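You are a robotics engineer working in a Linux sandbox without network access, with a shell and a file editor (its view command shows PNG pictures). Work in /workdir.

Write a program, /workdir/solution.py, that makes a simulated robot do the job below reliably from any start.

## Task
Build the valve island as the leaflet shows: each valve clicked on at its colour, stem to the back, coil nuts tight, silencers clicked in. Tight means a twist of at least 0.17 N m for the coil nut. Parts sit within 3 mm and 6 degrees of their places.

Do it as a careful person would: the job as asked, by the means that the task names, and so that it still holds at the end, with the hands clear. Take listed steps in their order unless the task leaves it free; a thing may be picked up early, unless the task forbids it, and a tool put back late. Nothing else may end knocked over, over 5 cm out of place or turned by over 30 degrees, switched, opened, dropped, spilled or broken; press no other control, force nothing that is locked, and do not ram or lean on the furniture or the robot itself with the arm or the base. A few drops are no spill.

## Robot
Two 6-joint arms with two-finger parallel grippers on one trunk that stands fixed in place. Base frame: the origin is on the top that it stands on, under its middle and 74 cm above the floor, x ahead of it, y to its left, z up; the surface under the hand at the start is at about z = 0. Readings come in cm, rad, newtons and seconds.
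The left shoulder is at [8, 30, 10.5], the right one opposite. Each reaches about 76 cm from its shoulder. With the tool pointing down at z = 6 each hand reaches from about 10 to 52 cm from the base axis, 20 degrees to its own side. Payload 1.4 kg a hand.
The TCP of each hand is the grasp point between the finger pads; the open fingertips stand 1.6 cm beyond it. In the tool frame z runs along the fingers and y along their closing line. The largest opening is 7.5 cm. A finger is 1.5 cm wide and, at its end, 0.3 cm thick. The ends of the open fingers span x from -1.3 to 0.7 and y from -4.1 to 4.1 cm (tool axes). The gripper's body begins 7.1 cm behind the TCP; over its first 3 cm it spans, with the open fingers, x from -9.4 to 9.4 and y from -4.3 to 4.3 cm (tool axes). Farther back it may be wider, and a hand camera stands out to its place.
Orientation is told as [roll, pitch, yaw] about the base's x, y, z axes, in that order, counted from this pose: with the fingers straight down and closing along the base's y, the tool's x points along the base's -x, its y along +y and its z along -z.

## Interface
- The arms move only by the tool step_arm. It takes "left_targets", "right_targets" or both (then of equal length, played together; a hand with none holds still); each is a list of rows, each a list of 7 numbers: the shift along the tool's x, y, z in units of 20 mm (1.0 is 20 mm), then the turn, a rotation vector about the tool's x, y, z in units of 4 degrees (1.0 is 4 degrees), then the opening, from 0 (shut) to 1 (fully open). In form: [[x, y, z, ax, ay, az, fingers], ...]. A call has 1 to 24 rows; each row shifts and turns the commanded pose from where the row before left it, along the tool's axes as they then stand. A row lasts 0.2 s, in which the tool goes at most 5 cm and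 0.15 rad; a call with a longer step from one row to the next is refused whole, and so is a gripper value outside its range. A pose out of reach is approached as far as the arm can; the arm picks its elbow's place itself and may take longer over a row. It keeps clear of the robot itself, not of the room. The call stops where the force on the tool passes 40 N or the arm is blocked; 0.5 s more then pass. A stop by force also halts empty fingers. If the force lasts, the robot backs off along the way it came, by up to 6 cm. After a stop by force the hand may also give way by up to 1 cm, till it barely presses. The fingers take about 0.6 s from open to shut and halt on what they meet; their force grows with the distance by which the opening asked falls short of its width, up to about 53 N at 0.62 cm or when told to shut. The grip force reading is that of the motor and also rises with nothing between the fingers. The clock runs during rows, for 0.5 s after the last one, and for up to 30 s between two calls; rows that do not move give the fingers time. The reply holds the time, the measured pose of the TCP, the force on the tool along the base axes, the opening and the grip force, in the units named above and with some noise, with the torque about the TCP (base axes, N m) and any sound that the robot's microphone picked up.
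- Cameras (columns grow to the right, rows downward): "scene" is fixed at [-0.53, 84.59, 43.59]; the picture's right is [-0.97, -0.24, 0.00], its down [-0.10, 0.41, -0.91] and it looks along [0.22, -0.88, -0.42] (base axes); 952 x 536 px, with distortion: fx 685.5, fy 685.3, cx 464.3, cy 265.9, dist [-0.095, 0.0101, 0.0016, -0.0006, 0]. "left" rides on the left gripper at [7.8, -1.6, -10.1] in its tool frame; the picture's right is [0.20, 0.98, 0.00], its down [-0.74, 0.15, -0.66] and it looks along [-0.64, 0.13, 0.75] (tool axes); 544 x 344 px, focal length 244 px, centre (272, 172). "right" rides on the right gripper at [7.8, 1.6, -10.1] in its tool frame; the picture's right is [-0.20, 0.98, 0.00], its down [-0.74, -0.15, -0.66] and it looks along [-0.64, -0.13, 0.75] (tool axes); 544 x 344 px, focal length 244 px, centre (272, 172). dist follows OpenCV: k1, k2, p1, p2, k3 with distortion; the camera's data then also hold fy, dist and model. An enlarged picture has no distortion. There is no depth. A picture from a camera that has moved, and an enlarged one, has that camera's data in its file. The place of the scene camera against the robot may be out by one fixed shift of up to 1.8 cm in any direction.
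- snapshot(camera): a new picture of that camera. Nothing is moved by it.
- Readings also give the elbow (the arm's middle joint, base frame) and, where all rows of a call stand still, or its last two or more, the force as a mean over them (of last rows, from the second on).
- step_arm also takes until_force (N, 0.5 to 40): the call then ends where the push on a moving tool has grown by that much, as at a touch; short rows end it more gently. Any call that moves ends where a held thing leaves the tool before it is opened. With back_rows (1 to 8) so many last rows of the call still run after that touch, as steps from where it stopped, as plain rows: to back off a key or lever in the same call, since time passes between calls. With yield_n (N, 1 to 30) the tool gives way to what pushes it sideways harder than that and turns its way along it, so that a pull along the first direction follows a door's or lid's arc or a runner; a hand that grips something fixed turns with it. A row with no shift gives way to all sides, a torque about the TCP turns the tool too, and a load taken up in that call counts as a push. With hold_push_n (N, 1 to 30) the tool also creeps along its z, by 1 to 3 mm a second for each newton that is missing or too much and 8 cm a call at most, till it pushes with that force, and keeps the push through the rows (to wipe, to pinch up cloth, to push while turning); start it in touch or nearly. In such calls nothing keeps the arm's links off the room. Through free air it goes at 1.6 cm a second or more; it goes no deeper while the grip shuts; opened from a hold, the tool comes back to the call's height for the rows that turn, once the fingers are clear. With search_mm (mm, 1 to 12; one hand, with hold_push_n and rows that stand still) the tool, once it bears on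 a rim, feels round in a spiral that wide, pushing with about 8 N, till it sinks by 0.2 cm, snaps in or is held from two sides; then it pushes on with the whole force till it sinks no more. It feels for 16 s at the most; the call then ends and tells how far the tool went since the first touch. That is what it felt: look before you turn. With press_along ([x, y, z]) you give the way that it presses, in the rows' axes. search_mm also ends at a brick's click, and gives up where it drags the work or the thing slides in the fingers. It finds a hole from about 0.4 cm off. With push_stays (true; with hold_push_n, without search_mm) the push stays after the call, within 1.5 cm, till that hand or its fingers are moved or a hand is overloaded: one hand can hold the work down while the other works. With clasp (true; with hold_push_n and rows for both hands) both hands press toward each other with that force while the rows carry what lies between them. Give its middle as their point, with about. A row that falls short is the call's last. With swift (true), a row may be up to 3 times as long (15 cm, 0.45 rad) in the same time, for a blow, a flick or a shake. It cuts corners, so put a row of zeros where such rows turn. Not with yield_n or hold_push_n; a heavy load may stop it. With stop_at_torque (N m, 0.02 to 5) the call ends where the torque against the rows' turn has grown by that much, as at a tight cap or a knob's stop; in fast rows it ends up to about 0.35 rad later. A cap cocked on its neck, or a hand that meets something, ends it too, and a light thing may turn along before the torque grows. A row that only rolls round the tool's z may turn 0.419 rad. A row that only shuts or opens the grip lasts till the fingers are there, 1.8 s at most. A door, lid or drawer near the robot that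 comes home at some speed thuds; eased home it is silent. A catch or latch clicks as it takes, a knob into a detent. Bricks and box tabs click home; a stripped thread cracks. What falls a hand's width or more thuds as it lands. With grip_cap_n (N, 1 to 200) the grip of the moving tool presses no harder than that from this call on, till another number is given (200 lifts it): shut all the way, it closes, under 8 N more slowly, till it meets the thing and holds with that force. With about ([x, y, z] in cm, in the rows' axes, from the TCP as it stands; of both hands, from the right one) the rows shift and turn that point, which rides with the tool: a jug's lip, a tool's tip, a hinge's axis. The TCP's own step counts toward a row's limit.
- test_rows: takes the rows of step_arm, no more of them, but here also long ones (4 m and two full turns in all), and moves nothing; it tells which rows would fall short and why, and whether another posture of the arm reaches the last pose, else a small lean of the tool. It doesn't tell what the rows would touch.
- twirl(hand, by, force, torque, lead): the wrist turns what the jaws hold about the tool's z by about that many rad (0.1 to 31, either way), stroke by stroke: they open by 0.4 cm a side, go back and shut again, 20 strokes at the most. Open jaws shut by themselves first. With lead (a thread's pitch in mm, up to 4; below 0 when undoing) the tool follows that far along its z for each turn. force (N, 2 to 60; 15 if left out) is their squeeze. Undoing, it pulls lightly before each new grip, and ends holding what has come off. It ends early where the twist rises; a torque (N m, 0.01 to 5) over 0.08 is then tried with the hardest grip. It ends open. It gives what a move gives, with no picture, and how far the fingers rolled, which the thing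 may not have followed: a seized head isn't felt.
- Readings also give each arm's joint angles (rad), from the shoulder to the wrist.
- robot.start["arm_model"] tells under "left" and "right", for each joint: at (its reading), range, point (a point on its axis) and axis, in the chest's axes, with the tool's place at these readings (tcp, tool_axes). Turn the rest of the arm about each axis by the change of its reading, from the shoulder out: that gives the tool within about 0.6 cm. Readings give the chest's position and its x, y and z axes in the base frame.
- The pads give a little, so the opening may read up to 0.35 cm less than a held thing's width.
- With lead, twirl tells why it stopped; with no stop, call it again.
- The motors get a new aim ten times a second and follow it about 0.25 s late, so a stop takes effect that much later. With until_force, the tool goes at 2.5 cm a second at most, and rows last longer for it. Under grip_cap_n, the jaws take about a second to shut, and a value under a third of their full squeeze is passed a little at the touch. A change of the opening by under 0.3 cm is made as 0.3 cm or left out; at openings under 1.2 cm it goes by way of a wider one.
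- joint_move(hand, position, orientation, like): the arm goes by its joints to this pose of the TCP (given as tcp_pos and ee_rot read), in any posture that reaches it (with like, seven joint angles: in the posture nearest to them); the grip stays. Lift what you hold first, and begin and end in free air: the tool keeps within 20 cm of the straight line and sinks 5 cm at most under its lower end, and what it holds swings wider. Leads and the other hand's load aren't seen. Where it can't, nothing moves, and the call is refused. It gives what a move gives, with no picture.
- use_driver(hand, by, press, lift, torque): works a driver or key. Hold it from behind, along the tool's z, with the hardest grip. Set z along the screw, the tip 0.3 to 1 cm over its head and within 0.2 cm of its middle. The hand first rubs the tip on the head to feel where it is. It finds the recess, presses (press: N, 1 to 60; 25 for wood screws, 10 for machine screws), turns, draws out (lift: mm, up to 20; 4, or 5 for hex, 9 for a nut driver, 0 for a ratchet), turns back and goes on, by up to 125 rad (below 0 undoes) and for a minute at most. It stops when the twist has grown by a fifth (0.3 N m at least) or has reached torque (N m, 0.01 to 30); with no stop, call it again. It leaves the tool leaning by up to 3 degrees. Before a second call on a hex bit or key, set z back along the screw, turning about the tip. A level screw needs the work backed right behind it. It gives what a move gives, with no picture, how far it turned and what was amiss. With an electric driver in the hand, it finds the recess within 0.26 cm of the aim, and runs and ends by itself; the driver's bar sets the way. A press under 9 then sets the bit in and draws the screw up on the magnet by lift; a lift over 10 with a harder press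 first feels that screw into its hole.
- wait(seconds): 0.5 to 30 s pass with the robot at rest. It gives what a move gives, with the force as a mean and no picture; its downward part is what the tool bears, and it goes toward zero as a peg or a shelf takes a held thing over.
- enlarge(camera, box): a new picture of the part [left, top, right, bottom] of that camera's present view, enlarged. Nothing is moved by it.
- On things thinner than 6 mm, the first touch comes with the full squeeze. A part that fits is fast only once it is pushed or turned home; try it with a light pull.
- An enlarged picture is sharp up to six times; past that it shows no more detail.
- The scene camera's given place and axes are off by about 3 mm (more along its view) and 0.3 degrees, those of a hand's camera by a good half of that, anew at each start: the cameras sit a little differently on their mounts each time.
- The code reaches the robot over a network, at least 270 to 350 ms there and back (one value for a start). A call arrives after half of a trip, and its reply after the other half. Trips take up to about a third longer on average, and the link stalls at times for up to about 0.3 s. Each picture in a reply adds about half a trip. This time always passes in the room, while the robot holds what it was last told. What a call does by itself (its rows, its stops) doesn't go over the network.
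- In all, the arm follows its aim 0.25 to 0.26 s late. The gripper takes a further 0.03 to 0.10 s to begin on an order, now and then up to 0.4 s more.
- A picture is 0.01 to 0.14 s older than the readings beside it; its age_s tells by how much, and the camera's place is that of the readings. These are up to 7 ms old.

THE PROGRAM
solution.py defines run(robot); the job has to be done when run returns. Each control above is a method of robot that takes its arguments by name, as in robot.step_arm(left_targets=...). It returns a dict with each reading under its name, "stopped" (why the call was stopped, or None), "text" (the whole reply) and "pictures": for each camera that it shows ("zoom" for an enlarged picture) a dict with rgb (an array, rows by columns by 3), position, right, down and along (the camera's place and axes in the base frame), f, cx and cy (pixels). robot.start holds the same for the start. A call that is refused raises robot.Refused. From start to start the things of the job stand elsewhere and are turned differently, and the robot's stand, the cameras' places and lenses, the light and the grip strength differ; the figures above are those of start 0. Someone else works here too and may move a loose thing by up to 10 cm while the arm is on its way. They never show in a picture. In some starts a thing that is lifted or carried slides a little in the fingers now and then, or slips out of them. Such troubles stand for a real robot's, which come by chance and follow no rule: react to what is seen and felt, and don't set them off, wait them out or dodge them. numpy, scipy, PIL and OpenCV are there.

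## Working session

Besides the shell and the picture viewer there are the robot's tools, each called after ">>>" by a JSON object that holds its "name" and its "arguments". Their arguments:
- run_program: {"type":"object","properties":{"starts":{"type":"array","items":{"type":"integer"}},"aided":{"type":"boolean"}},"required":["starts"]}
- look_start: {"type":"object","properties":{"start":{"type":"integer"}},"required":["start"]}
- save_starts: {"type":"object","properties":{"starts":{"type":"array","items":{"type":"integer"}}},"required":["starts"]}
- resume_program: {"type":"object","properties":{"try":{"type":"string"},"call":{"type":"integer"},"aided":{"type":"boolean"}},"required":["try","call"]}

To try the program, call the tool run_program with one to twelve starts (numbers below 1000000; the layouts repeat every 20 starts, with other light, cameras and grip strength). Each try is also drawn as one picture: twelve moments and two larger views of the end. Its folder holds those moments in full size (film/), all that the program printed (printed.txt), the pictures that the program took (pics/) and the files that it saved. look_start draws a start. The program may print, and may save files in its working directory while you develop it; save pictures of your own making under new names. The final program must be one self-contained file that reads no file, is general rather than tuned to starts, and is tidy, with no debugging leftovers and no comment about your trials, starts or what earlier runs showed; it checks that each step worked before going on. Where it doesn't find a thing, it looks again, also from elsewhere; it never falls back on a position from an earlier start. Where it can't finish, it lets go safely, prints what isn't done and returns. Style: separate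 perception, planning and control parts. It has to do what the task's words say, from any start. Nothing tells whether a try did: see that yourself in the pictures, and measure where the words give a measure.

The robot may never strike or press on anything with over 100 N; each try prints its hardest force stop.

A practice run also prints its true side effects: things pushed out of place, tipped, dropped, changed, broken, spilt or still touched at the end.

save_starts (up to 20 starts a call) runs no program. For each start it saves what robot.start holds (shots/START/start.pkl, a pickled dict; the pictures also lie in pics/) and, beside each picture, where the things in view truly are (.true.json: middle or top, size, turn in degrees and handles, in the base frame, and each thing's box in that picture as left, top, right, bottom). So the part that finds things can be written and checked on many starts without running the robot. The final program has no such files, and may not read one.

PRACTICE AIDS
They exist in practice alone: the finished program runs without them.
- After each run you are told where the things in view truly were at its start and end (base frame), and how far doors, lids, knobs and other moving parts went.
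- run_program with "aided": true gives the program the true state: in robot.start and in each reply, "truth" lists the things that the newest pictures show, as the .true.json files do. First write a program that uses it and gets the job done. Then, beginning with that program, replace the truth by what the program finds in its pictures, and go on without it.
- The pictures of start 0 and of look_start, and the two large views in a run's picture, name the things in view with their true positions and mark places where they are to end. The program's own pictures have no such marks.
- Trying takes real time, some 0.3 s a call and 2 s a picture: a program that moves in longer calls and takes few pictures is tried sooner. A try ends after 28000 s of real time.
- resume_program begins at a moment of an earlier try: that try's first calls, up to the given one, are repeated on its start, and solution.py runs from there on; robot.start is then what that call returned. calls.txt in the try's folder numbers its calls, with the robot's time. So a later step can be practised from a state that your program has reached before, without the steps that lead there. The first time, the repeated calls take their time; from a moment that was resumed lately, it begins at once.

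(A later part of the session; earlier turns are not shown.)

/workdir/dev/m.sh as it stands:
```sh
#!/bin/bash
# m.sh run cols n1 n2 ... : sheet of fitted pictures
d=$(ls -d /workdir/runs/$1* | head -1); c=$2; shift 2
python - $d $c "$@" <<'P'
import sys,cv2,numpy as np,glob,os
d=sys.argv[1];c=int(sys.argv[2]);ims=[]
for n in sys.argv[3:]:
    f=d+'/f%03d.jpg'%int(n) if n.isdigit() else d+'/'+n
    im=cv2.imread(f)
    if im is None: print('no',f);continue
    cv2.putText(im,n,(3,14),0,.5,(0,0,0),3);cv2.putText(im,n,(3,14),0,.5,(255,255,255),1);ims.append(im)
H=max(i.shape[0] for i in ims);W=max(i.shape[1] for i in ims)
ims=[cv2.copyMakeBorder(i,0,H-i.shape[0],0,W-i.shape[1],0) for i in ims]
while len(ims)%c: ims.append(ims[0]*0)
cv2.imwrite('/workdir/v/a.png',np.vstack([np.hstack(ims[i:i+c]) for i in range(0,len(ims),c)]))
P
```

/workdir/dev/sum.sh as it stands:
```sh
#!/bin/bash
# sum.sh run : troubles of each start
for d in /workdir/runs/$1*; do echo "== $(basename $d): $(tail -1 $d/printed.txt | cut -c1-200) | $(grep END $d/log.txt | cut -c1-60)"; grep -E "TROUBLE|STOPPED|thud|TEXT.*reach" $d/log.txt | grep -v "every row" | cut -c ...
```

>>> {"name": "run_program", "arguments": {"starts": [132,133,135,137,138,139,140,141,151,142,143,144], "aided": false}}

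```text
start 132: the program ran to its end; ended at 2006 s after 888 calls; force stops 0; side effects: none; picture: runs/055_start132/film.png
truly, at the start (base frame, cm): black gasket middle [48.2, 8.8, 1.6], turned -90.0 degrees; black gasket middle [48.2, 2.8, 1.6], turned -90.0 degrees; solenoid coil middle [38.4, -16.2, 1.4], turned -39.0 degrees; black gasket middle [48.3, -3.1, 1.6], turned -92.0 degrees; solenoid coil middle [31.9, -21.5, 1.4], turned -108.0 degrees; red valve middle [37.2, -7.8, 1.6], turned -144.0 degrees; coil nut middle [13.4, 23.1, 0.7], turned -106.0 degrees; yellow valve middle [34.5, 13.2, 3.4], turned -71.0 degrees; coil nut middle [35.7, 21.0, 0.7], turned -80.0 degrees; blue valve middle [38.3, 2.3, 1.6], turned 50.0 degrees; coil nut middle [45.3, 18.5, 0.7], turned -14.0 degrees; silencer middle [48.2, -9.2, 2.9], turned -90.0 degrees; silencer middle [48.2, -14.2, 2.9], turned -90.0 degrees; valve ball middle [43.7, 36.0, 2.1], turned -90.0 degrees; valve ball middle [43.7, 40.4, 2.1], turned -90.0 degrees; red gasket middle [43.7, 45.4, 1.6], turned -90.0 degrees
truly, at the end (base frame, cm): black gasket middle [29.2, 3.6, 2.8], turned -90.0 degrees; solenoid coil middle [30.2, 3.7, 7.4], turned -91.0 degrees; black gasket middle [29.2, -8.0, 2.8], turned -90.0 degrees; solenoid coil middle [30.2, -8.1, 7.4], turned -89.0 degrees; black gasket middle [29.2, -2.2, 2.8], turned -91.0 degrees; solenoid coil middle [30.2, -2.3, 7.4], turned -91.0 degrees; red valve middle [29.2, 3.6, 6.4], turned -91.0 degrees; coil nut middle [30.2, -8.0, 9.5], turned 77.0 degrees; yellow valve middle [29.2, -2.2, 6.4], turned -91.0 degrees; coil nut middle [30.2, 3.6, 9.5], turned 172.0 degrees; blue valve middle [29.2, -8.0,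 6.4], turned -91.0 degrees; coil nut middle [30.2, -2.2, 9.4], turned -60.0 degrees; silencer middle [29.2, 8.6, 3.7], turned -59.0 degrees; silencer middle [29.2, -13.0, 3.7], turned -30.0 degrees; baffle nut middle [25.7, -52.0, 9.4], turned -90.0 degrees; filter bowl middle [25.7, -52.0, 8.2], turned -90.0 degrees
The valve island is built.

start 133: the program ran to its end; ended at 2166 s after 947 calls; force stops 0; side effects: none; picture: runs/055_start133/film.png
truly, at the start (base frame, cm): black gasket middle [48.2, 8.8, 1.6], turned -90.0 degrees; solenoid coil middle [34.4, -20.9, 1.4], turned -83.0 degrees; black gasket middle [48.2, 2.8, 1.6], turned -90.0 degrees; solenoid coil middle [26.2, -20.2, 1.4], turned 73.0 degrees; black gasket middle [48.2, -3.2, 1.6], turned -90.0 degrees; solenoid coil middle [42.7, -18.8, 1.4], turned 166.0 degrees; red valve middle [35.3, -9.6, 1.6], turned 118.0 degrees; coil nut middle [22.1, 18.5, 0.7], turned -160.0 degrees; yellow valve middle [40.0, 14.6, 3.4], turned -113.0 degrees; coil nut middle [23.3, 10.6, 0.7], turned -27.0 degrees; blue valve middle [38.9, 5.3, 1.6], turned -105.0 degrees; coil nut middle [46.4, 20.8, 0.7], turned 136.0 degrees; silencer middle [51.9, -12.0, 0.9], turned -92.0 degrees; silencer middle [48.2, -14.2, 2.9], turned -90.0 degrees; valve ball middle [43.7, 36.0, 2.1], turned -90.0 degrees; valve ball middle [43.7, 40.4, 2.1], turned -90.0 degrees
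truly, at the end (base frame, cm): black gasket middle [29.2, 3.6, 2.8], turned -91.0 degrees; solenoid coil middle [30.1, -8.0, 7.4], turned -91.0 degrees; black gasket middle [29.2, -8.0, 2.8], turned -90.0 degrees; solenoid coil middle [30.2, 3.6, 7.4], turned -91.0 degrees; black gasket middle [29.2, -2.2, 2.8], turned -90.0 degrees; solenoid coil middle [30.1, -2.2, 7.4], turned -91.0 degrees; red valve middle [29.2, 3.6, 6.4], turned -91.0 degrees; coil nut middle [30.2, -2.2, 9.5], turned -153.0 degrees; yellow valve middle [29.2, -2.2, 6.4], turned -91.0 degrees; coil nut middle [30.2, -8.0, 9.5], turned -162.0 degrees; blue valve middle [29.2, -8.0, 6.4], turned -90.0 degrees; coil nut middle [30.2, 3.6, 9.5], turned 163.0 degrees; silencer middle [29.2, 8.6, 3.7], turned 62.0 degrees; silencer middle [29.2, -13.0, 3.7], turned 100.0 degrees; baffle nut middle [25.7, -52.0, 9.4], turned -90.0 degrees; filter bowl middle [25.7, -52.0, 8.2], turned -90.0 degrees
The valve island is built.

start 135: the program ran to its end; ended at 2019 s after 839 calls; force stops 0; side effects: none; picture: runs/055_start135/film.png
truly, at the start (base frame, cm): black gasket middle [48.2, 18.8, 1.6], turned -90.0 degrees; solenoid coil middle [37.1, -0.4, 1.4], turned 12.0 degrees; black gasket middle [48.2, 12.8, 1.6], turned -90.0 degrees; solenoid coil middle [22.9, -7.1, 1.4], turned 79.0 degrees; black gasket middle [48.2, 6.8, 1.6], turned -90.0 degrees; solenoid coil middle [42.6, -4.2, 1.4], turned 165.0 degrees; red valve middle [37.8, 4.7, 3.4], turned -89.0 degrees; coil nut middle [25.6, 36.6, 0.7], turned 89.0 degrees; yellow valve middle [40.8, 25.9, 3.4], turned -103.0 degrees; coil nut middle [30.9, 31.2, 0.7], turned 59.0 degrees; blue valve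 middle [37.4, 15.9, 1.6], turned -85.0 degrees; coil nut middle [51.8, 36.3, 0.7], turned -156.0 degrees; silencer middle [48.2, 0.8, 2.9], turned -90.0 degrees; silencer middle [48.2, -4.2, 2.9], turned -90.0 degrees; new element middle [25.7, -29.0, 1.7], turned -90.0 degrees; baffle nut middle [25.7, -42.0, 9.4], turned -90.0 degrees
truly, at the end (base frame, cm): black gasket middle [29.2, 2.0, 2.8], turned -90.0 degrees; solenoid coil middle [30.2, 13.6, 7.4], turned -91.0 degrees; black gasket middle [29.2, 7.8, 2.8], turned -91.0 degrees; solenoid coil middle [30.2, 7.8, 7.4], turned -90.0 degrees; black gasket middle [29.2, 13.6, 2.8], turned -90.0 degrees; solenoid coil middle [30.2, 2.0, 7.4], turned -91.0 degrees; red valve middle [29.2, 13.6, 6.4], turned -91.0 degrees; coil nut middle [30.2, 7.8, 9.5], turned 43.0 degrees; yellow valve middle [29.2, 7.8, 6.4], turned -91.0 degrees; coil nut middle [30.2, 13.6, 9.5], turned -13.0 degrees; blue valve middle [29.2, 2.0, 6.4], turned -90.0 degrees; coil nut middle [30.2, 2.0, 9.4], turned -85.0 degrees; silencer middle [29.2, 18.6, 3.7], turned 109.0 degrees; silencer middle [29.2, -3.0, 3.7], turned 90.0 degrees; baffle nut middle [25.7, -42.0, 9.4], turned -90.0 degrees; filter bowl middle [25.7, -42.0, 8.2], turned -90.0 degrees
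The valve island is built.

start 137: the program ran to its end; ended at 2195 s after 928 calls; force stops 0; side effects: none; picture: runs/055_start137/film.png
truly, at the start (base frame, cm): black gasket middle [43.2, 13.8, 1.6], turned -90.0 degrees; solenoid coil middle [30.2, -19.6, 1.4], turned 27.0 degrees; black gasket middle [43.2, 7.8, 1.6], turned -90.0 degrees; solenoid coil middle [29.6, -25.4, 1.4], turned 66.0 degrees; black gasket middle [43.2, 1.8, 1.6], turned -90.0 degrees; solenoid coil middle [23.6, -19.1, 1.4], turned 31.0 degrees; red valve middle [32.2, 0.9, 1.6], turned 121.0 degrees; coil nut middle [18.3, 10.4, 0.7], turned 52.0 degrees; yellow valve middle [33.3, 20.7, 1.6], turned 28.0 degrees; coil nut middle [14.2, 22.1, 0.7], turned 54.0 degrees; blue valve middle [30.8, 13.5, 3.4], turned -92.0 degrees; coil nut middle [23.5, 26.3, 0.7], turned -124.0 degrees; silencer middle [38.8, -6.4, 0.9], turned -111.0 degrees; silencer middle [42.2, -13.4, 0.9], turned -115.0 degrees; valve ball middle [38.7, 41.0, 2.1], turned -90.0 degrees; valve ball middle [38.7, 45.4, 2.1], turned -90.0 degrees
truly, at the end (base frame, cm): black gasket middle [24.2, 8.6, 2.8], turned -91.0 degrees; solenoid coil middle [25.2, 2.8, 7.4], turned -91.0 degrees; black gasket middle [24.2, 2.8, 2.8], turned -91.0 degrees; solenoid coil middle [25.2, 8.6, 7.4], turned -90.0 degrees; black gasket middle [24.2, -3.0, 2.8], turned -90.0 degrees; solenoid coil middle [25.2, -3.1, 7.4], turned -91.0 degrees; red valve middle [24.2, 8.6, 6.4], turned -91.0 degrees; coil nut middle [25.2, 2.8, 9.4], turned -175.0 degrees; yellow valve middle [24.2, 2.8, 6.4], turned -91.0 degrees; coil nut middle [25.2, -3.0, 9.4], turned 94.0 degrees; blue valve middle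 [24.2, -3.0, 6.4], turned -91.0 degrees; coil nut middle [25.3, 8.6, 9.5], turned -177.0 degrees; silencer middle [24.2, -8.0, 3.7], turned -49.0 degrees; silencer middle [24.2, 13.6, 3.7], turned 72.0 degrees; baffle nut middle [20.7, -47.0, 9.4], turned -90.0 degrees; filter bowl middle [20.7, -47.0, 8.2], turned -90.0 degrees
The valve island is built.

start 138: the program ran to its end; ended at 2239 s after 979 calls; force stops 0; side effects: none; picture: runs/055_start138/film.png
truly, at the start (base frame, cm): black gasket middle [43.2, 18.8, 1.6], turned -90.0 degrees; solenoid coil middle [22.6, -14.9, 1.4], turned -174.0 degrees; black gasket middle [43.2, 12.8, 1.6], turned -90.0 degrees; solenoid coil middle [21.7, -9.0, 1.4], turned 164.0 degrees; black gasket middle [43.2, 6.8, 1.6], turned -90.0 degrees; solenoid coil middle [29.1, -9.8, 1.4], turned -65.0 degrees; red valve middle [32.0, 3.6, 1.6], turned 58.0 degrees; coil nut middle [14.6, 26.8, 0.7], turned -61.0 degrees; yellow valve middle [32.9, 23.0, 1.6], turned 1.0 degrees; coil nut middle [39.2, 32.3, 0.7], turned -136.0 degrees; blue valve middle [33.8, 13.1, 1.6], turned -173.0 degrees; coil nut middle [25.9, 34.0, 0.7], turned 172.0 degrees; silencer middle [43.2, 0.8, 2.9], turned -90.0 degrees; silencer middle [29.6, -16.7, 0.9], turned -66.0 degrees; new element middle [20.7, -29.0, 1.7], turned -90.0 degrees; filter bowl middle [20.7, -42.0, 8.2], turned -90.0 degrees
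truly, at the end (base frame, cm): black gasket middle [24.2, 13.6, 2.8], turned -91.0 degrees; solenoid coil middle [25.2, 1.9, 7.4], turned -92.0 degrees; black gasket middle [24.2, 7.8, 2.8], turned -90.0 degrees; solenoid coil middle [25.2, 7.8, 7.4], turned -91.0 degrees; black gasket middle [24.2, 2.0, 2.8], turned -91.0 degrees; solenoid coil middle [25.2, 13.6, 7.4], turned -91.0 degrees; red valve middle [24.2, 13.6, 6.4], turned -91.0 degrees; coil nut middle [25.2, 2.0, 9.4], turned 17.0 degrees; yellow valve middle [24.2, 7.8, 6.4], turned -91.0 degrees; coil nut middle [25.2, 7.8, 9.4], turned 137.0 degrees; blue valve middle [24.2, 2.0, 6.4], turned -91.0 degrees; coil nut middle [25.2, 13.6, 9.5], turned 64.0 degrees; silencer middle [24.2, 18.6, 3.7], turned -140.0 degrees; silencer middle [24.2, -3.0, 3.7], turned -60.0 degrees; baffle nut middle [20.7, -42.0, 9.4], turned -90.0 degrees; filter bowl middle [20.7, -42.0, 8.2], turned -90.0 degrees
The valve island is built.

start 139: the program ran to its end; ended at 2083 s after 888 calls; force stops 0; side effects: none; picture: runs/055_start139/film.png
truly, at the start (base frame, cm): black gasket middle [48.2, 8.8, 1.6], turned -90.0 degrees; solenoid coil middle [15.0, -16.9, 1.4], turned 118.0 degrees; black gasket middle [48.2, 2.8, 1.6], turned -90.0 degrees; solenoid coil middle [35.8, -22.7, 1.4], turned -105.0 degrees; black gasket middle [48.2, -3.2, 1.6], turned -90.0 degrees; solenoid coil middle [35.8, -14.8, 1.4], turned 89.0 degrees; red valve middle [37.6, -3.2, 1.6], turned -77.0 degrees; yellow valve middle [31.3, 18.5, 1.6], turned -120.0 degrees; coil nut middle [44.7, 25.6, 0.7], turned 164.0 degrees; blue valve middle [39.6, 5.1, 3.4], turned -72.0 degrees; coil nut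 middle [38.5, 19.1, 0.7], turned 86.0 degrees; silencer middle [43.5, -11.2, 0.9], turned -133.0 degrees; silencer middle [48.2, -14.2, 2.9], turned -90.0 degrees; valve ball middle [43.7, 36.0, 2.1], turned -90.0 degrees; valve ball middle [43.7, 40.4, 2.1], turned -90.0 degrees; red gasket middle [43.7, 45.4, 1.6], turned -90.0 degrees
truly, at the end (base frame, cm): black gasket middle [29.2, 3.6, 2.8], turned -90.0 degrees; solenoid coil middle [30.2, 3.7, 7.4], turned -91.0 degrees; black gasket middle [29.2, -8.0, 2.8], turned -90.0 degrees; solenoid coil middle [30.2, -8.1, 7.4], turned -92.0 degrees; black gasket middle [29.2, -2.2, 2.8], turned -91.0 degrees; solenoid coil middle [30.2, -2.2, 7.4], turned -92.0 degrees; red valve middle [29.2, 3.6, 6.4], turned -91.0 degrees; coil nut middle [30.2, -8.0, 9.5], turned 133.0 degrees; yellow valve middle [29.2, -2.2, 6.4], turned -91.0 degrees; coil nut middle [30.2, 3.6, 9.5], turned 137.0 degrees; blue valve middle [29.2, -8.0, 6.4], turned -91.0 degrees; coil nut middle [30.2, -2.2, 9.5], turned 30.0 degrees; silencer middle [29.2, 8.6, 3.7], turned 169.0 degrees; silencer middle [29.2, -13.0, 3.7], turned -19.0 degrees; baffle nut middle [25.7, -52.0, 9.4], turned -90.0 degrees; filter bowl middle [25.7, -52.0, 8.2], turned -90.0 degrees
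The valve island is built.

start 140: the program ran to its end; ended at 2014 s after 853 calls; force stops 0; side effects: none; picture: runs/055_start140/film.png
truly, at the start (base frame, cm): black gasket middle [43.2, 23.8, 1.6], turned -90.0 degrees; solenoid coil middle [15.9, -12.4, 1.4], turned -139.0 degrees; black gasket middle [43.2, 17.8, 1.6], turned -90.0 degrees; solenoid coil middle [15.8, -4.1, 1.4], turned 40.0 degrees; black gasket middle [43.2, 11.8, 1.6], turned -90.0 degrees; solenoid coil middle [29.4, -5.6, 1.4], turned -143.0 degrees; red valve middle [33.6, 9.7, 1.6], turned -39.0 degrees; coil nut middle [17.9, 30.4, 0.7], turned 109.0 degrees; yellow valve middle [32.9, 33.0, 3.4], turned -93.0 degrees; coil nut middle [13.6, 20.4, 0.7], turned -145.0 degrees; blue valve middle [32.9, 25.1, 1.6], turned 129.0 degrees; coil nut middle [31.5, 40.2, 0.7], turned -71.0 degrees; silencer middle [43.2, 5.8, 2.9], turned -90.0 degrees; silencer middle [43.2, 0.8, 2.9], turned -90.0 degrees; baffle nut middle [20.7, -37.0, 9.4], turned -90.0 degrees; filter bowl middle [20.7, -37.0, 8.2], turned -90.0 degrees
truly, at the end (base frame, cm): black gasket middle [24.2, 18.6, 2.8], turned -91.0 degrees; solenoid coil middle [25.2, 6.9, 7.4], turned -91.0 degrees; black gasket middle [24.2, 12.8, 2.8], turned -90.0 degrees; solenoid coil middle [25.2, 12.8, 7.4], turned -92.0 degrees; black gasket middle [24.2, 7.0, 2.8], turned -90.0 degrees; solenoid coil middle [25.2, 18.6, 7.4], turned -91.0 degrees; red valve middle [24.2, 18.6, 6.4], turned -91.0 degrees; coil nut middle [25.2, 7.0, 9.4], turned 46.0 degrees; yellow valve middle [24.2, 12.8, 6.4], turned -91.0 degrees; coil nut middle [25.2, 12.8, 9.4], turned -154.0 degrees; blue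 valve middle [24.2, 7.0, 6.4], turned -91.0 degrees; coil nut middle [25.2, 18.6, 9.4], turned -180.0 degrees; silencer middle [24.2, 23.6, 3.7], turned 88.0 degrees; silencer middle [24.2, 2.0, 3.7], turned 98.0 degrees; scrap tray middle [21.7, -53.5, 1.5], turned -90.0 degrees; air filter leaflet middle [47.6, -39.0, 13.3], turned -90.0 degrees
The valve island is built.

start 141: the program ran to its end; ended at 2110 s after 914 calls; force stops 0; side effects: none; picture: runs/055_start141/film.png
truly, at the start (base frame, cm): black gasket middle [43.3, 28.5, 1.6], turned -88.0 degrees; black gasket middle [43.2, 22.8, 1.6], turned -90.0 degrees; solenoid coil middle [20.7, 3.6, 1.4], turned -113.0 degrees; black gasket middle [43.2, 16.8, 1.6], turned -90.0 degrees; solenoid coil middle [23.4, -1.2, 1.4], turned -88.0 degrees; red valve middle [33.2, 10.2, 3.4], turned -89.0 degrees; coil nut middle [12.7, 37.1, 0.7], turned -101.0 degrees; yellow valve middle [31.0, 34.4, 1.6], turned -100.0 degrees; coil nut middle [19.2, 45.3, 0.7], turned 67.0 degrees; blue valve middle [33.7, 19.5, 1.6], turned 50.0 degrees; coil nut middle [31.8, 42.7, 0.7], turned 66.0 degrees; silencer middle [43.2, 10.8, 2.9], turned -90.0 degrees; silencer middle [39.3, 5.3, 0.9], turned -106.0 degrees; bowl guard middle [20.7, -32.0, 7.7], turned -90.0 degrees; air filter leaflet middle [47.6, -34.0, 13.3], turned -90.0 degrees; valve island leaflet middle [60.1, 16.8, 13.3], turned -90.0 degrees
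truly, at the end (base frame, cm): black gasket middle [24.2, 17.8, 2.8], turned -90.0 degrees; solenoid coil middle [25.2, 17.8, 7.4], turned -90.0 degrees; black gasket middle [24.2, 23.6, 2.8], turned -90.0 degrees; solenoid coil middle [25.2, 23.6, 7.4], turned -91.0 degrees; black gasket middle [24.2, 12.0, 2.8], turned -90.0 degrees; solenoid coil middle [25.2, 12.0, 7.4], turned -92.0 degrees; red valve middle [24.2, 23.6, 6.4], turned -91.0 degrees; coil nut middle [25.2, 23.6, 9.5], turned 153.0 degrees; yellow valve middle [24.2, 17.8, 6.4], turned -91.0 degrees; coil nut middle [25.2, 17.8, 9.4], turned 47.0 degrees; blue valve middle [24.2, 12.0, 6.4], turned -91.0 degrees; coil nut middle [25.2, 12.0, 9.5], turned 2.0 degrees; silencer middle [24.2, 7.0, 3.7], turned 11.0 degrees; silencer middle [24.2, 28.6, 3.7], turned 75.0 degrees; baffle nut middle [20.7, -32.0, 9.4], turned -90.0 degrees; filter bowl middle [20.7, -32.0, 8.2], turned -90.0 degrees
The valve island is built.

start 151: the program ran to its end; ended at 2535 s after 1119 calls; force stops 0; side effects: none; picture: runs/055_start151/film.png
truly, at the start (base frame, cm): black gasket middle [38.2, 8.8, 1.6], turned -90.0 degrees; solenoid coil middle [5.7, -14.1, 1.4], turned 161.0 degrees; black gasket middle [38.2, 2.8, 1.6], turned -90.0 degrees; solenoid coil middle [36.7, -24.1, 1.4], turned 107.0 degrees; black gasket middle [38.2, -3.2, 1.6], turned -90.0 degrees; solenoid coil middle [24.0, -21.1, 1.4], turned -95.0 degrees; red valve middle [30.3, -6.4, 1.6], turned 97.0 degrees; yellow valve middle [29.7, 10.4, 1.6], turned 100.0 degrees; coil nut middle [12.2, 9.9, 0.7], turned 90.0 degrees; blue valve middle [28.9, 1.6, 3.4], turned -73.0 degrees; silencer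 middle [41.8, -8.0, 0.9], turned -79.0 degrees; silencer middle [33.0, -18.7, 0.9], turned 6.0 degrees; valve ball middle [33.7, 36.0, 2.1], turned -90.0 degrees; valve ball middle [33.7, 40.4, 2.1], turned -90.0 degrees; red gasket middle [33.7, 45.4, 1.6], turned -90.0 degrees; valve island leaflet middle [54.9, -3.1, 13.3], turned -89.0 degrees
truly, at the end (base frame, cm): black gasket middle [19.2, -2.2, 2.8], turned -91.0 degrees; solenoid coil middle [20.2, 3.6, 7.4], turned -91.0 degrees; black gasket middle [19.2, -8.0, 2.8], turned -90.0 degrees; solenoid coil middle [20.2, -2.2, 7.4], turned 166.0 degrees; black gasket middle [19.2, 3.6, 2.8], turned -90.0 degrees; solenoid coil middle [20.2, -8.0, 7.4], turned -177.0 degrees; red valve middle [19.2, 3.6, 6.4], turned -91.0 degrees; coil nut middle [20.2, -8.0, 9.5], turned -17.0 degrees; yellow valve middle [19.2, -2.2, 6.4], turned -91.0 degrees; coil nut middle [20.2, -2.2, 9.4], turned -101.0 degrees; blue valve middle [19.2, -8.0, 6.4], turned -91.0 degrees; coil nut middle [20.2, 3.6, 9.5], turned -1.0 degrees; silencer middle [19.2, -13.0, 3.7], turned -91.0 degrees; silencer middle [19.2, 8.6, 3.7], turned 4.0 degrees; filter bowl middle [15.7, -52.0, 8.2], turned -90.0 degrees; bowl guard middle [15.7, -52.0, 7.7], turned -90.0 degrees
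Not done: a coil does not seem to be in its place

start 142: the program ran to its end; ended at 2070 s after 880 calls; force stops 0; side effects: none; picture: runs/055_start142/film.png
truly, at the start (base frame, cm): black gasket middle [48.2, 23.8, 1.6], turned -90.0 degrees; solenoid coil middle [25.2, -6.9, 1.4], turned -29.0 degrees; black gasket middle [48.2, 17.8, 1.6], turned -90.0 degrees; solenoid coil middle [35.1, -9.3, 1.4], turned 121.0 degrees; black gasket middle [48.2, 11.8, 1.6], turned -90.0 degrees; solenoid coil middle [36.9, -2.4, 1.4], turned -87.0 degrees; red valve middle [37.6, 11.9, 3.4], turned -87.0 degrees; coil nut middle [32.7, 36.0, 0.7], turned -151.0 degrees; yellow valve middle [39.2, 26.3, 3.4], turned -90.0 degrees; coil nut middle [19.6, 20.4, 0.7], turned 33.0 degrees; blue valve middle [41.6, 19.6, 1.6], turned 62.0 degrees; silencer middle [37.6, 3.4, 0.9], turned -90.0 degrees; silencer middle [43.8, 1.6, 0.9], turned -120.0 degrees; air filter leaflet middle [52.6, -39.0, 13.3], turned -90.0 degrees; baffle nut middle [25.7, -37.0, 9.4], turned -90.0 degrees; filter bowl middle [25.7, -37.0, 8.2], turned -90.0 degrees
truly, at the end (base frame, cm): solenoid coil middle [30.2, 12.7, 7.4], turned -91.0 degrees; black gasket middle [29.2, 7.0, 2.8], turned -90.0 degrees; solenoid coil middle [30.2, 18.6, 7.4], turned -91.0 degrees; solenoid coil middle [30.2, 7.0, 7.4], turned -91.0 degrees; red valve middle [29.2, 18.6, 6.4], turned -91.0 degrees; coil nut middle [30.2, 18.6, 9.4], turned 132.0 degrees; yellow valve middle [29.2, 12.8, 6.4], turned -91.0 degrees; coil nut middle [30.2, 12.7, 9.5], turned 95.0 degrees; blue valve middle [29.2, 7.0, 6.4], turned -91.0 degrees; coil nut middle [30.2, 7.0, 9.5], turned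 136.0 degrees; silencer middle [29.2, 2.0, 3.7], turned -37.0 degrees; silencer middle [29.2, 23.6, 3.7], turned 109.0 degrees; baffle nut middle [25.7, -37.0, 9.4], turned -90.0 degrees; filter bowl middle [25.7, -37.0, 8.2], turned -90.0 degrees; bowl guard middle [25.7, -37.0, 7.7], turned -90.0 degrees; clogged element middle [25.7, -37.0, 6.9], turned -90.0 degrees
The valve island is built.

start 143: the program ran to its end; ended at 2242 s after 964 calls; force stops 0; side effects: none; picture: runs/055_start143/film.png
truly, at the start (base frame, cm): black gasket middle [43.2, 13.8, 1.6], turned -90.0 degrees; black gasket middle [43.2, 7.8, 1.6], turned -90.0 degrees; solenoid coil middle [40.0, -21.1, 1.4], turned 147.0 degrees; black gasket middle [43.2, 1.8, 1.6], turned -90.0 degrees; solenoid coil middle [35.5, -11.8, 1.4], turned 154.0 degrees; red valve middle [33.2, 0.8, 1.6], turned -166.0 degrees; coil nut middle [17.8, 24.1, 0.7], turned -58.0 degrees; yellow valve middle [33.7, 16.6, 1.6], turned -175.0 degrees; blue valve middle [31.8, 9.1, 3.4], turned -91.0 degrees; coil nut middle [37.9, 24.1, 0.7], turned -161.0 degrees; silencer middle [43.2, -4.2, 2.9], turned -90.0 degrees; silencer middle [44.2, -15.5, 0.9], turned -2.0 degrees; valve ball middle [38.7, 41.0, 2.1], turned -90.0 degrees; new element middle [20.7, -34.0, 1.7], turned -90.0 degrees; valve ball middle [38.7, 45.4, 2.1], turned -90.0 degrees; baffle nut middle [20.7, -47.0, 9.4], turned -90.0 degrees
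truly, at the end (base frame, cm): black gasket middle [24.2, 8.6, 2.8], turned -90.0 degrees; solenoid coil middle [25.2, 8.6, 7.4], turned -91.0 degrees; black gasket middle [24.2, -3.0, 2.8], turned -91.0 degrees; solenoid coil middle [25.2, 2.8, 7.4], turned -90.0 degrees; black gasket middle [24.2, 2.8, 2.8], turned -91.0 degrees; solenoid coil middle [25.1, -3.1, 7.4], turned -90.0 degrees; red valve middle [24.2, 8.6, 6.4], turned -90.0 degrees; coil nut middle [25.2, -3.0, 9.5], turned -89.0 degrees; yellow valve middle [24.2, 2.8, 6.4], turned -91.0 degrees; coil nut middle [25.2, 2.8, 9.4], turned 56.0 degrees; blue valve middle [24.2, -3.0, 6.4], turned -91.0 degrees; coil nut middle [25.2, 8.6, 9.4], turned 93.0 degrees; silencer middle [24.2, -8.0, 3.7], turned 89.0 degrees; silencer middle [24.2, 13.6, 3.7], turned 40.0 degrees; baffle nut middle [20.7, -47.0, 9.4], turned -90.0 degrees; filter bowl middle [20.7, -47.0, 8.2], turned -90.0 degrees
The valve island is built.

start 144: the program ran to its end; ended at 2040 s after 898 calls; force stops 0; side effects: none; picture: runs/055_start144/film.png
truly, at the start (base frame, cm): black gasket middle [48.2, 8.8, 1.6], turned -90.0 degrees; solenoid coil middle [20.8, -19.3, 1.4], turned -161.0 degrees; black gasket middle [48.2, 2.8, 1.6], turned -90.0 degrees; solenoid coil middle [32.8, -20.3, 1.4], turned 30.0 degrees; black gasket middle [48.2, -3.2, 1.6], turned -90.0 degrees; solenoid coil middle [42.1, -26.4, 1.4], turned 125.0 degrees; red valve middle [38.4, -4.1, 1.6], turned -153.0 degrees; coil nut middle [34.0, 13.5, 0.7], turned -25.0 degrees; yellow valve middle [40.3, 11.3, 3.4], turned -63.0 degrees; blue valve middle [38.9, 4.5, 3.4], turned -88.0 degrees; coil nut middle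 [43.9, 28.0, 0.7], turned 165.0 degrees; silencer middle [48.2, -9.2, 2.9], turned -90.0 degrees; silencer middle [49.1, -22.2, 0.9], turned 90.0 degrees; valve ball middle [43.7, 36.0, 2.1], turned -90.0 degrees; valve ball middle [43.7, 40.4, 2.1], turned -90.0 degrees; red gasket middle [43.7, 45.4, 1.6], turned -90.0 degrees
truly, at the end (base frame, cm): black gasket middle [29.2, 3.6, 2.8], turned -90.0 degrees; solenoid coil middle [30.2, -8.0, 7.4], turned -90.0 degrees; black gasket middle [29.2, -8.0, 2.8], turned -91.0 degrees; solenoid coil middle [30.2, -2.3, 7.4], turned -90.0 degrees; black gasket middle [29.2, -2.2, 2.8], turned -91.0 degrees; solenoid coil middle [30.2, 3.6, 7.4], turned -90.0 degrees; red valve middle [29.2, 3.6, 6.4], turned -91.0 degrees; coil nut middle [30.2, -8.0, 9.5], turned 139.0 degrees; yellow valve middle [29.2, -2.2, 6.4], turned -91.0 degrees; coil nut middle [30.2, -2.2, 9.5], turned 162.0 degrees; blue valve middle [29.2, -8.0, 6.4], turned -91.0 degrees; coil nut middle [30.2, 3.6, 9.5], turned 126.0 degrees; silencer middle [29.2, -13.0, 3.7], turned -30.0 degrees; silencer middle [29.2, 8.6, 3.7], turned 51.0 degrees; baffle nut middle [25.7, -52.0, 9.4], turned -90.0 degrees; filter bowl middle [25.7, -52.0, 8.2], turned -90.0 degrees
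The valve island is built.
```

```bash
cd /workdir; dev/sum.sh 055 14; grep -vE "twist|push|unsettled|slack " runs/055_start151/log.txt | awk '/STATE p6/{f=1} f' | cut -c1-200 | head -230
```

```text
== 055_start132: The valve island is built. | [2006 c888 p123] END real 1530 s cpu 111
[425 c209 p42]    STOPPED step_arm stopped in row 9 (right hand): the held thing left the tool; the commanded pose is now the measured one
[425 c209 p42] TROUBLE the right arm was stopped: stopped in row 9 (right hand): the held thing left the tool; the commanded pose is now the measured one
== 055_start133: The valve island is built. | [2165 c947 p132] END real 1620 s cpu 118
== 055_start135: The valve island is built. | [2018 c839 p112] END real 1519 s cpu 103
== 055_start137: The valve island is built. | [2194 c928 p138] END real 1596 s cpu 129
[537 c251 p50] TROUBLE the yellow valve has moved
[553 c261 p51]    STOPPED step_arm stopped in row 11 (left hand): the held thing left the tool; the commanded pose is now the measured one
[553 c261 p51] TROUBLE the left arm was stopped: stopped in row 11 (left hand): the held thing left the tool; the commanded pose is now the measured one
== 055_start138: The valve island is built. | [2239 c979 p130] END real 1705 s cpu 134
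[1752 c785 p107] TROUBLE the coil nut is not where it was
== 055_start139: The valve island is built. | [2082 c888 p119] END real 1547 s cpu 114
== 055_start140: The valve island is built. | [2014 c853 p120] END real 1609 s cpu 123
[463 c220 p45]    STOPPED step_arm stopped in row 10 (left hand): the held thing left the tool; the commanded pose is now the measured one
[463 c220 p45] TROUBLE the left arm was stopped: stopped in row 10 (left hand): the held thing left the tool; the commanded pose is now the measured one
[674 c328 p62] TROUBLE the coil is not where it was
== 055_start141: The valve island is built. | [2109 c914 p125] END real 1692 s cpu 146
[346 c167 p39] TROUBLE the yellow valve is not where it was
[1513 c662 p97]    STOPPED step_arm stopped in row 2 (left hand): the arm was blocked (arm near the robot's body); the commanded pose is now the measured one
[1513 c662 p97] TROUBLE the left arm was stopped: stopped in row 2 (left hand): the arm was blocked (arm near the robot's body); the commanded pose is now the measured on
[1517 c666 p97]    TEXT left hand would fall short: row 2, 3, 4 (row 2: the arm would meet the robot's body; short by 1.3 cm and 0.017 rad; no clear posture reaches the l
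[1517 c666 p97] TROUBLE the left arm would meet the robot
[1525 c669 p97]    TEXT left hand would fall short: row 4, 5, 6, 7 (row 4: the arm would meet the robot's body; short by 0.4 cm and 0.017 rad; no clear posture reaches th
[1525 c669 p97] TROUBLE the left arm would meet the robot
== 055_start142: The valve island is built. | [2069 c880 p123] END real 1554 s cpu 121
[551 c270 p56] TROUBLE the coil is not where it was
[630 c312 p65] TROUBLE the coil has moved
[644 c322 p66]    STOPPED step_arm stopped in row 10 (right hand): the held thing left the tool; the commanded pose is now the measured one
[644 c322 p66] TROUBLE the right arm was stopped: stopped in row 10 (right hand): the held thing left the tool; the commanded pose is now the measured one
== 055_start143: The valve island is built. | [2242 c964 p136] END real 1697 s cpu 117
== 055_start144: The valve island is built. | [2039 c898 p129] END real 1538 s cpu 109
[173 c58 p19] TROUBLE the gasket has moved
== 055_start151: Not done: a coil does not seem to be in its place | [2534 c1119 p151] END real 1950 s cpu 140
[2080 c868 p108] TROUBLE a coil has turned on its stem
[2101 c877 p110] TROUBLE the nut was not gripped well
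[2160 c915 p115] TROUBLE the nut was not gripped well
[2246 c971 p125] TROUBLE a coil has turned on its stem
[2355 c1022 p133] TROUBLE the silencer has moved
[698 c330 p60] STATE p6
[707 c335 p62] label [   0.     -1.62   -2.59   -1.06 -153.   -153.   -153.   -153.   -153.   -153.   -153.   -153.   -153.   -153.   -153.   -153.   -153.   -153.   -153.   -153.   -153.
 -153.   -153.   -153.  ] -253.5029897637662 
[711 c339 p64] label [   0.     -1.62   -3.59   -2.06 -162.   -162.   -162.   -162.   -162.   -162.   -162.   -162.   -162.   -162.   -162.   -162.   -162.   -162.   -162.   -162.   -162.
 -162.   -162.   -162.  ] -253.14540786377955 
[723 c343 p65] take coil right shift [-0.12 -0.16 -0.  ] tilt 1 open 4.8 sag -0.31 q 0.94  -> -5.8
[739 c353 p65]   at grasp [-0.11 -0.04  0.01] width 2.73 2.8 53.9
[741 c355 p66]   grip q 0.93 share 0.98 [-0.11 -0.08  0.05  0.04 -0.46  0.23]
[746 c358 p67]   grip q 0.90 share 0.98 [ 0.   -0.01  0.03  0.13 -0.25  0.05]
[750 c361 p68]   grip q 0.89 share 0.98 [-0.02 -0.    0.03 -0.16  1.11 -0.03]
[750 c361 p68]   over [-0.08  0.04  4.02 -0.04  1.3   0.65] 
[762 c367 p68]   entered [ 0.1  -0.19  2.6  -0.85  0.12 -0.14] [-0.2, -1.2, 1.0]
[776 c375 p69]   off seat coil q 0.73 0.74 share 0.91 [ 0.01 -0.03 -0.03  0.06 -0.09 -0.48] 
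[776 c375 p69] STATE p7
[785 c379 p70] take coil right shift [-0.15 -0.47 -0.  ] tilt 0 open 4.8 sag -0.54 q 0.94  -> 0.0
[794 c385 p70]   at grasp [-0.01 -0.03  0.07] width 2.73 2.8 53.7
[797 c387 p71]   grip q 0.91 share 0.98 [ 0.   -0.08  0.08  0.07 -0.22  0.43]
[807 c391 p72]   grip q 0.91 share 0.98 [-0.05  0.1   0.06 -0.1   0.86  0.23]
[811 c394 p73]   grip q 0.90 share 0.98 [-0.02  0.01  0.    0.04  0.03  0.04]
[811 c394 p73]   over [-0.04  0.07  3.97 -0.2  -0.44  0.37] 
[819 c398 p73]   entered [-0.35 -0.34  2.43 -1.31  1.02  0.18] [-0.8, 0.8, -0.1]
[834 c406 p74]   off seat coil q 0.85 0.86 share 0.90 [-0.02 -0.02 -0.07  0.81  1.16 -0.12] 
[834 c406 p74] STATE p8
[844 c410 p75] take coil right shift [ 0.    0.21 -0.  ] tilt 0 open 4.3 sag 0.16 q 0.95  -> 5.8
[851 c415 p75]   at grasp [-0.03 -0.06  0.1 ] width 2.73 2.8 54.2
[854 c417 p76]   grip q 0.93 share 0.98 [-0.05  0.02  0.11  0.09 -0.03 -0.05]
[861 c420 p77]   grip q 0.91 share 0.99 [-0.05  0.    0.03 -0.06  0.82  0.15]
[867 c424 p78]   grip q 0.91 share 0.98 [-0.    0.    0.   -0.03  0.08 -0.02]
[867 c424 p78]   over [0.04 0.03 4.   0.04 0.31 0.07] 
[874 c427 p78]   entered [-0.34 -0.24  2.38 -1.11  1.26  0.01] [-0.8, -0.6, 0.9]
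[889 c435 p79]   off seat coil q 0.87 0.86 share 0.90 [-0.03  0.   -0.13  0.27 -0.13  0.08] 
[889 c435 p79] STATE p9
[906 c439 p80] take coil nut right shift [-0.56  0.15 -0.  ] tilt 0 open 4.4 sag 0.21 q 0.88  -> -5.8
[923 c449 p80]   at grasp [-0.12 -0.3   0.22] width 2.27 2.4 54.1
[925 c451 p81]   grip q 0.91 share 0.94 [-0.15  0.05  0.23  0.12 -0.33 -0.  ]
[937 c455 p82]   grip q 0.91 share 0.94 [ 0.    0.01  0.02 -0.17  0.04 -0.  ]
[942 c459 p83]   grip q 0.90 share 0.94 [ 0.01  0.01 -0.01  0.    0.19 -0.  ]
[942 c459 p83]   over [ 0.02 -0.02  1.24 -0.01  0.02  0.  ] 
[947 c461 p83]   entered [-0.02  0.08  0.58  0.1  -0.04 -0.  ] [0.0, 0.3, 8.8]
[954 c465 p84]   grip q 0.87 share 0.94 [-0.   -0.01  0.   -0.15  0.14  0.  ]
[954 c465 p84]   started 33 [-0.03 -0.08  0.52] 
[961 c469 p85]   off seat coil nut q 0.77 0.78 share 1.00 [-0.    0.03  0.55 -0.08 -0.16 -0.01] 
[1267 c569 p86] tighten right 84 True [0.   0.   0.18 0.22 0.19 0.25 0.26 0.25 0.27 0.25 0.31 0.28 0.34] 6.207042780583916
[1267 c570 p87]   off seat coil nut q 0.81 0.80 share 1.00 [ 0.    0.01  0.02 -0.06  0.13  0.  ] 
[1267 c571 p88]   off seat coil q 0.86 0.87 share 0.47 [ 0.07 -0.03 -0.11  0.07 -0.09  3.74] 
[1267 c571 p88] STATE p10
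[1286 c577 p89] take coil nut left shift [-0.17  0.08 -0.  ] tilt 0 open 4.4 sag -0.13 q 0.83  -> 5.8
[1295 c583 p89]   at grasp [ 0.1   0.04 -0.07] width 2.12 2.4 54.2
[1298 c585 p90]   grip q 0.86 share 0.95 [ 0.11  0.11 -0.07 -0.24  0.54 -0.  ]
[1302 c588 p91]   grip q 0.87 share 0.95 [-0.02  0.01  0.04 -0.12  0.55  0.  ]
[1310 c593 p92]   grip q 0.89 share 0.95 [ 0.01 -0.   -0.01  0.07  0.05 -0.  ]
[1310 c593 p92]   over [-0.08 -0.13  1.16 -0.03  0.43  0.  ] 
[1322 c599 p92]   entered [-0.01  0.1   0.54  0.25 -0.13  0.  ] [0.3, -0.2, 9.7]
[1334 c604 p93]   grip q 0.88 share 0.95 [-0.09  0.04 -0.01  0.3   0.27  0.  ]
[1334 c604 p93]   started 63 [-0.1  -0.12  0.55] 
[1341 c608 p94]   off seat coil nut q 0.87 0.88 share 1.00 [ 0.03 -0.    0.54  0.11 -0.01 -0.01] 
[1613 c688 p95] tighten left 83 True [0.   0.   0.43 0.5 ] 6.215000527738515
[1613 c689 p96]   off seat coil nut q 0.84 0.85 share 1.00 [ 0.02 -0.02  0.03  0.18 -0.13 -0.  ] 
[1613 c690 p97]   off seat coil q 0.85 0.86 share 0.46 [ 0.02 -0.06 -0.17  0.13  0.19 -1.79] 
[1613 c690 p97] STATE p11
[1648 c699 p98] take coil nut right shift [-0.35  0.32 -0.  ] tilt 0 open 4.4 sag 0.45 q 0.87  -> 0.0
[1655 c704 p98]   at grasp [-0.03 -0.06  0.15] width 2.24 2.4 54.1
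[1658 c706 p99]   grip q 0.88 share 0.93 [-0.06  0.07  0.2   0.08  0.29  0.  ]
[1670 c710 p100]   grip q 0.89 share 0.93 [-0.01 -0.01  0.02 -0.25  0.12  0.  ]
[1678 c715 p101]   grip q 0.88 share 0.93 [-0.    0.01 -0.    0.11  0.21 -0.  ]
[1678 c715 p101]   over [ 0.05 -0.08  1.09 -0.56  0.19  0.  ] 
[1686 c719 p101]   entered [ 0.03 -0.03  0.44 -0.1  -0.07  0.  ] [0.5, 0.3, 6.8]
[1693 c723 p102]   grip q 0.88 share 0.92 [ 0.    0.   -0.   -0.08 -0.01  0.  ]
[1693 c723 p102]   started 30 [ 0.01 -0.15  0.53] 
[1699 c727 p103]   off seat coil nut q 0.81 0.81 share 1.00 [ 0.01 -0.01  0.64  0.26 -0.09  0.01] 
[1982 c807 p104] tighten right 83 True [ 0.    0.   -0.02  0.21  0.28  0.53] 6.143380803347161
[1982 c808 p105]   off seat coil nut q 0.88 0.88 share 1.00 [ 0.04  0.01 -0.03  0.12  0.33  0.01] 
[1982 c809 p106]   off seat coil q 0.86 0.87 share 0.47 [  0.02   0.02  -0.09  -0.16   0.15 -21.61] 
[2080 c868 p108] TROUBLE a coil has turned on its stem
[2080 c868 p108] STATE t868
[2080 c869 p109]   off seat coil nut q 0.86 0.85 share 1.00 [-0.    0.04  0.07  0.21 -0.39  0.  ] 
[2101 c877 p110] TROUBLE the nut was not gripped well
[2101 c877 p110] STATE t877
[2106 c881 p111]   off seat coil nut q 0.86 0.86 share 1.00 [ 0.02  0.02 -0.03  0.16  0.45  0.  ] 
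[2147 c907 p112] tighten right 83 True [0.   0.   0.15 0.14 0.22 0.22 0.22 0.24 0.22 0.26 0.31 0.32 0.31 0.28 0.34] 6.222958274893118
[2147 c908 p113]   off seat coil nut q 0.87 0.88 share 1.00 [ 0.    0.05  0.07 -0.89 -0.34 -0.35] 
[2147 c909 p114]   off seat coil q 0.61 0.67 share 0.49 [  0.04   0.12  -0.14  -1.04  -0.51 -13.58] 
[2160 c915 p115] TROUBLE the nut was not gripped well
[2160 c915 p115] STATE t915
[2165 c919 p116]   off seat coil nut q 0.78 0.75 share 1.00 [ 0.04  0.04 -0.   -0.62  0.03  0.02] 
[2165 c920 p117]   off seat coil q 0.53 0.55 share 0.51 [  0.02   0.01  -0.14  -0.2    0.01 -13.08] 
[2172 c926 p120]   off seat coil q 0.37 0.38 share 0.52 [  0.04   0.04  -0.07  -1.17   1.18 -13.71] 
[2178 c930 p122]   off seat coil q 0.63 0.66 share 0.43 [  0.08   0.12  -0.27  -1.32  -0.02 -13.68] 
[2246 c971 p125] TROUBLE a coil has turned on its stem
[2246 c971 p125] STATE t971
[2246 c972 p126]   off seat coil nut q 0.84 0.84 share 1.00 [ 0.01  0.06  0.08 -0.02 -0.24 -0.01] 
[2281 c987 p127] tighten right 83 True [0.   0.   0.29 0.42] 6.191127286274745
[2281 c988 p128]   off seat coil nut q 0.89 0.89 share 1.00 [ 0.04 -0.01  0.02 -0.14  0.38  0.01] 
[2281 c989 p129]   off seat coil q 0.72 0.73 share 0.49 [ -0.06   0.06  -0.08   0.39   0.92 -14.09] 
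[2281 c989 p129] STATE p12
[2303 c995 p130] take silencer right shift [-0.05 -0.11  0.  ] tilt 0 open 7.0 sag -0.53 q 0.84  -> None
[2319 c1005 p130]   at grasp [-0.17  0.12  0.12] width 4.9 5.0 54.1
[2322 c1007 p131]   grip q 0.93 share 0.99 [-0.1   0.08  0.12 -0.06 -0.18 -0.01]
[2327 c1010 p132]   grip q 0.88 share 0.98 [-0.01 -0.    0.01 -0.04 -0.02  0.08]
[2355 c1022 p133] take silencer left shift [-0.65 -0.61 -0.02] tilt 46 open 3.8 sag 0.14 q 0.86  -> 10.85
[2355 c1022 p133] TROUBLE the silencer has moved
[2355 c1022 p133] STATE t1022
[2358 c1025 p134] take silencer left shift [-0.04 -0.03 -0.  ] tilt 46 open 3.8 sag 0.20 q 0.86  -> 10.85
[2366 c1031 p134]   at grasp [ 0.03  0.12 -0.06] width 1.64 1.8 54.5
[2369 c1033 p135]   grip q 0.77 share 0.98 [-0.08  0.13  0.07  0.01  0.15  0.12]
[2381 c1037 p136]   grip q 0.81 share 0.97 [-0.02  0.01 -0.04 -0.01  0.17  0.  ]
[2384 c1039 p137]   grip q 0.79 share 0.98 [ 0.01 -0.   -0.01  0.01 -0.03  0.01]
[2384 c1039 p137]   over [ 0.01 -0.02  1.78 -0.23 -0.03  0.  ] 
[2389 c1041 p137]   entered [ 0.09 -0.01  0.33 -0.28 -0.38 -0.  ] [-0.7, -1.0, 1.5]
[2395 c1044 p137]    TEXT heard: snap
[2401 c1048 p138]   off seat silencer q 0.80 0.81 share 1.00 [-0.05 -0.04  0.01  0.19  0.48 -0.01] 
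[2401 c1048 p138] STATE p13
[2418 c1055 p139] take silencer right shift [0.34 0.18 0.02] tilt 29 open 6.1 sag -0.34 q 0.79  -> None
[2427 c1062 p139]   at grasp [0.04 0.01 0.03] width 4.88 5.0 54.1
[2429 c1064 p140]   grip q 0.64 share 1.00 [ 0.05  0.03  0.08  0.32  0.04 -0.36]
[2434 c1067 p141]   grip q 0.87 share 1.00 [ 0.02  0.01 -0.04 -0.14  0.07 -0.11]
[2451 c1076 p142] take silencer right shift [ 0.5   0.38 -0.01] tilt 45 open 3.8 sag -0.28 q 0.86  -> -10.85
[2460 c1082 p142]   at grasp [0.02 0.11 0.19] width 1.62 1.8 53.9
[2463 c1084 p143]   grip q 0.81 share 0.91 [-0.01  0.07  0.19  0.06  0.11  0.11]
[2476 c1088 p144]   grip q 0.91 share 0.91 [-0.04 -0.02 -0.02  0.02  0.06  0.01]
[2484 c1093 p145]   grip q 0.87 share 0.92 [ 0.   -0.   -0.02  0.18  0.19  0.18]
[2484 c1093 p145]   over [ 0.1  -0.03  1.7  -0.04  0.37  0.  ] 
[2490 c1096 p145]   entered [ 0.04 -0.07  0.28  0.21 -0.45 -0.  ] [-1.5, 2.4, 2.0]
[2492 c1098 p146]   grip q 0.89 share 0.92 [ 0.01  0.01  0.06  0.   -0.02  0.01]
[2500 c1102 p147]   off seat silencer q 0.78 0.79 share 1.00 [-0.02  0.05  0.22 -0.35  0.55  0.  ] 
[2517 c1110 p148]    TEXT heard: snap
[2522 c1113 p149]   off seat silencer q 0.87 0.87 share 1.00 [ 0.01  0.04  0.02 -0.12 -0.24  0.  ] 
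[2522 c1113 p149] STATE p14
[2526 c1116 p150]   off seat coil q 0.74 0.81 share 0.66 [ 0.29  0.14 -0.25 -1.09  2.38 -1.35] 
[2526 c1116 p150]   off seat coil q 0.66 0.75 share 0.64 [  0.26   0.08  -0.22   0.03  -0.49 -14.11] 
[2526 c1116 p150]   off seat coil q 0.78 0.90 share 0.60 [ 0.26 -0.09 -0.16 -1.18 -0.91  2.77] 
[2526 c1116 p150]   off seat red valve q 0.76 0.82 share 0.69 [ 0.03  0.02  0.01  0.68 -0.25 -0.79] 
[2526 c1116 p150]   off seat yellow valve q 0.79 0.81 share 0.65 [ 0.03 -0.01  0.03  0.17 -0.62 -0.88] 
[2526 c1116 p150]   off seat blue valve q 0.86 0.87 share 0.62 [ 0.01 -0.01  0.06  0.14 -0.21 -0.38] 
[2526 c1116 p150]   off seat coil nut q 0.87 0.87 share 1.00 [ 0.01 -0.03  0.02 -0.59  0.52  0.03] 
[2526 c1116 p150]   off seat coil nut q 0.87 0.87 share 1.00 [-0.01 -0.03  0.05 -0.24 -0.09  0.  ] 
[2526 c1116 p150]   off seat coil nut q 0.87 0.86 share 1.00 [-0.   -0.04  0.06 -0.21  0.47 -0.01] 
[2526 c1116 p150]   off seat silencer q 0.90 0.91 share 0.94 [ 0.01 -0.02  0.03 -0.27  0.01  0.01] 
[2526 c1116 p150]   off seat silencer q 0.88 0.89 share 0.92 [ 0.03 -0.02  0.02  0.61  0.06  0.  ] 
[2526 c1117 p151]   off seat coil q 0.64 0.72 share 0.65 [  0.2    0.09  -0.19   0.54  -0.37 -13.35] 
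[2534 c1119 p151] END real 1950 s cpu 140
```

```bash
cd /workdir; awk '/ p85\]/' runs/055_start151/log.txt | cut -c1-150; dev/m.sh 055_start151 3 69 74 79 85 87 88 94 97 103
```

```text
[961 c469 p85]   off seat coil nut q 0.77 0.78 share 1.00 [-0.    0.03  0.55 -0.08 -0.16 -0.01] 
```

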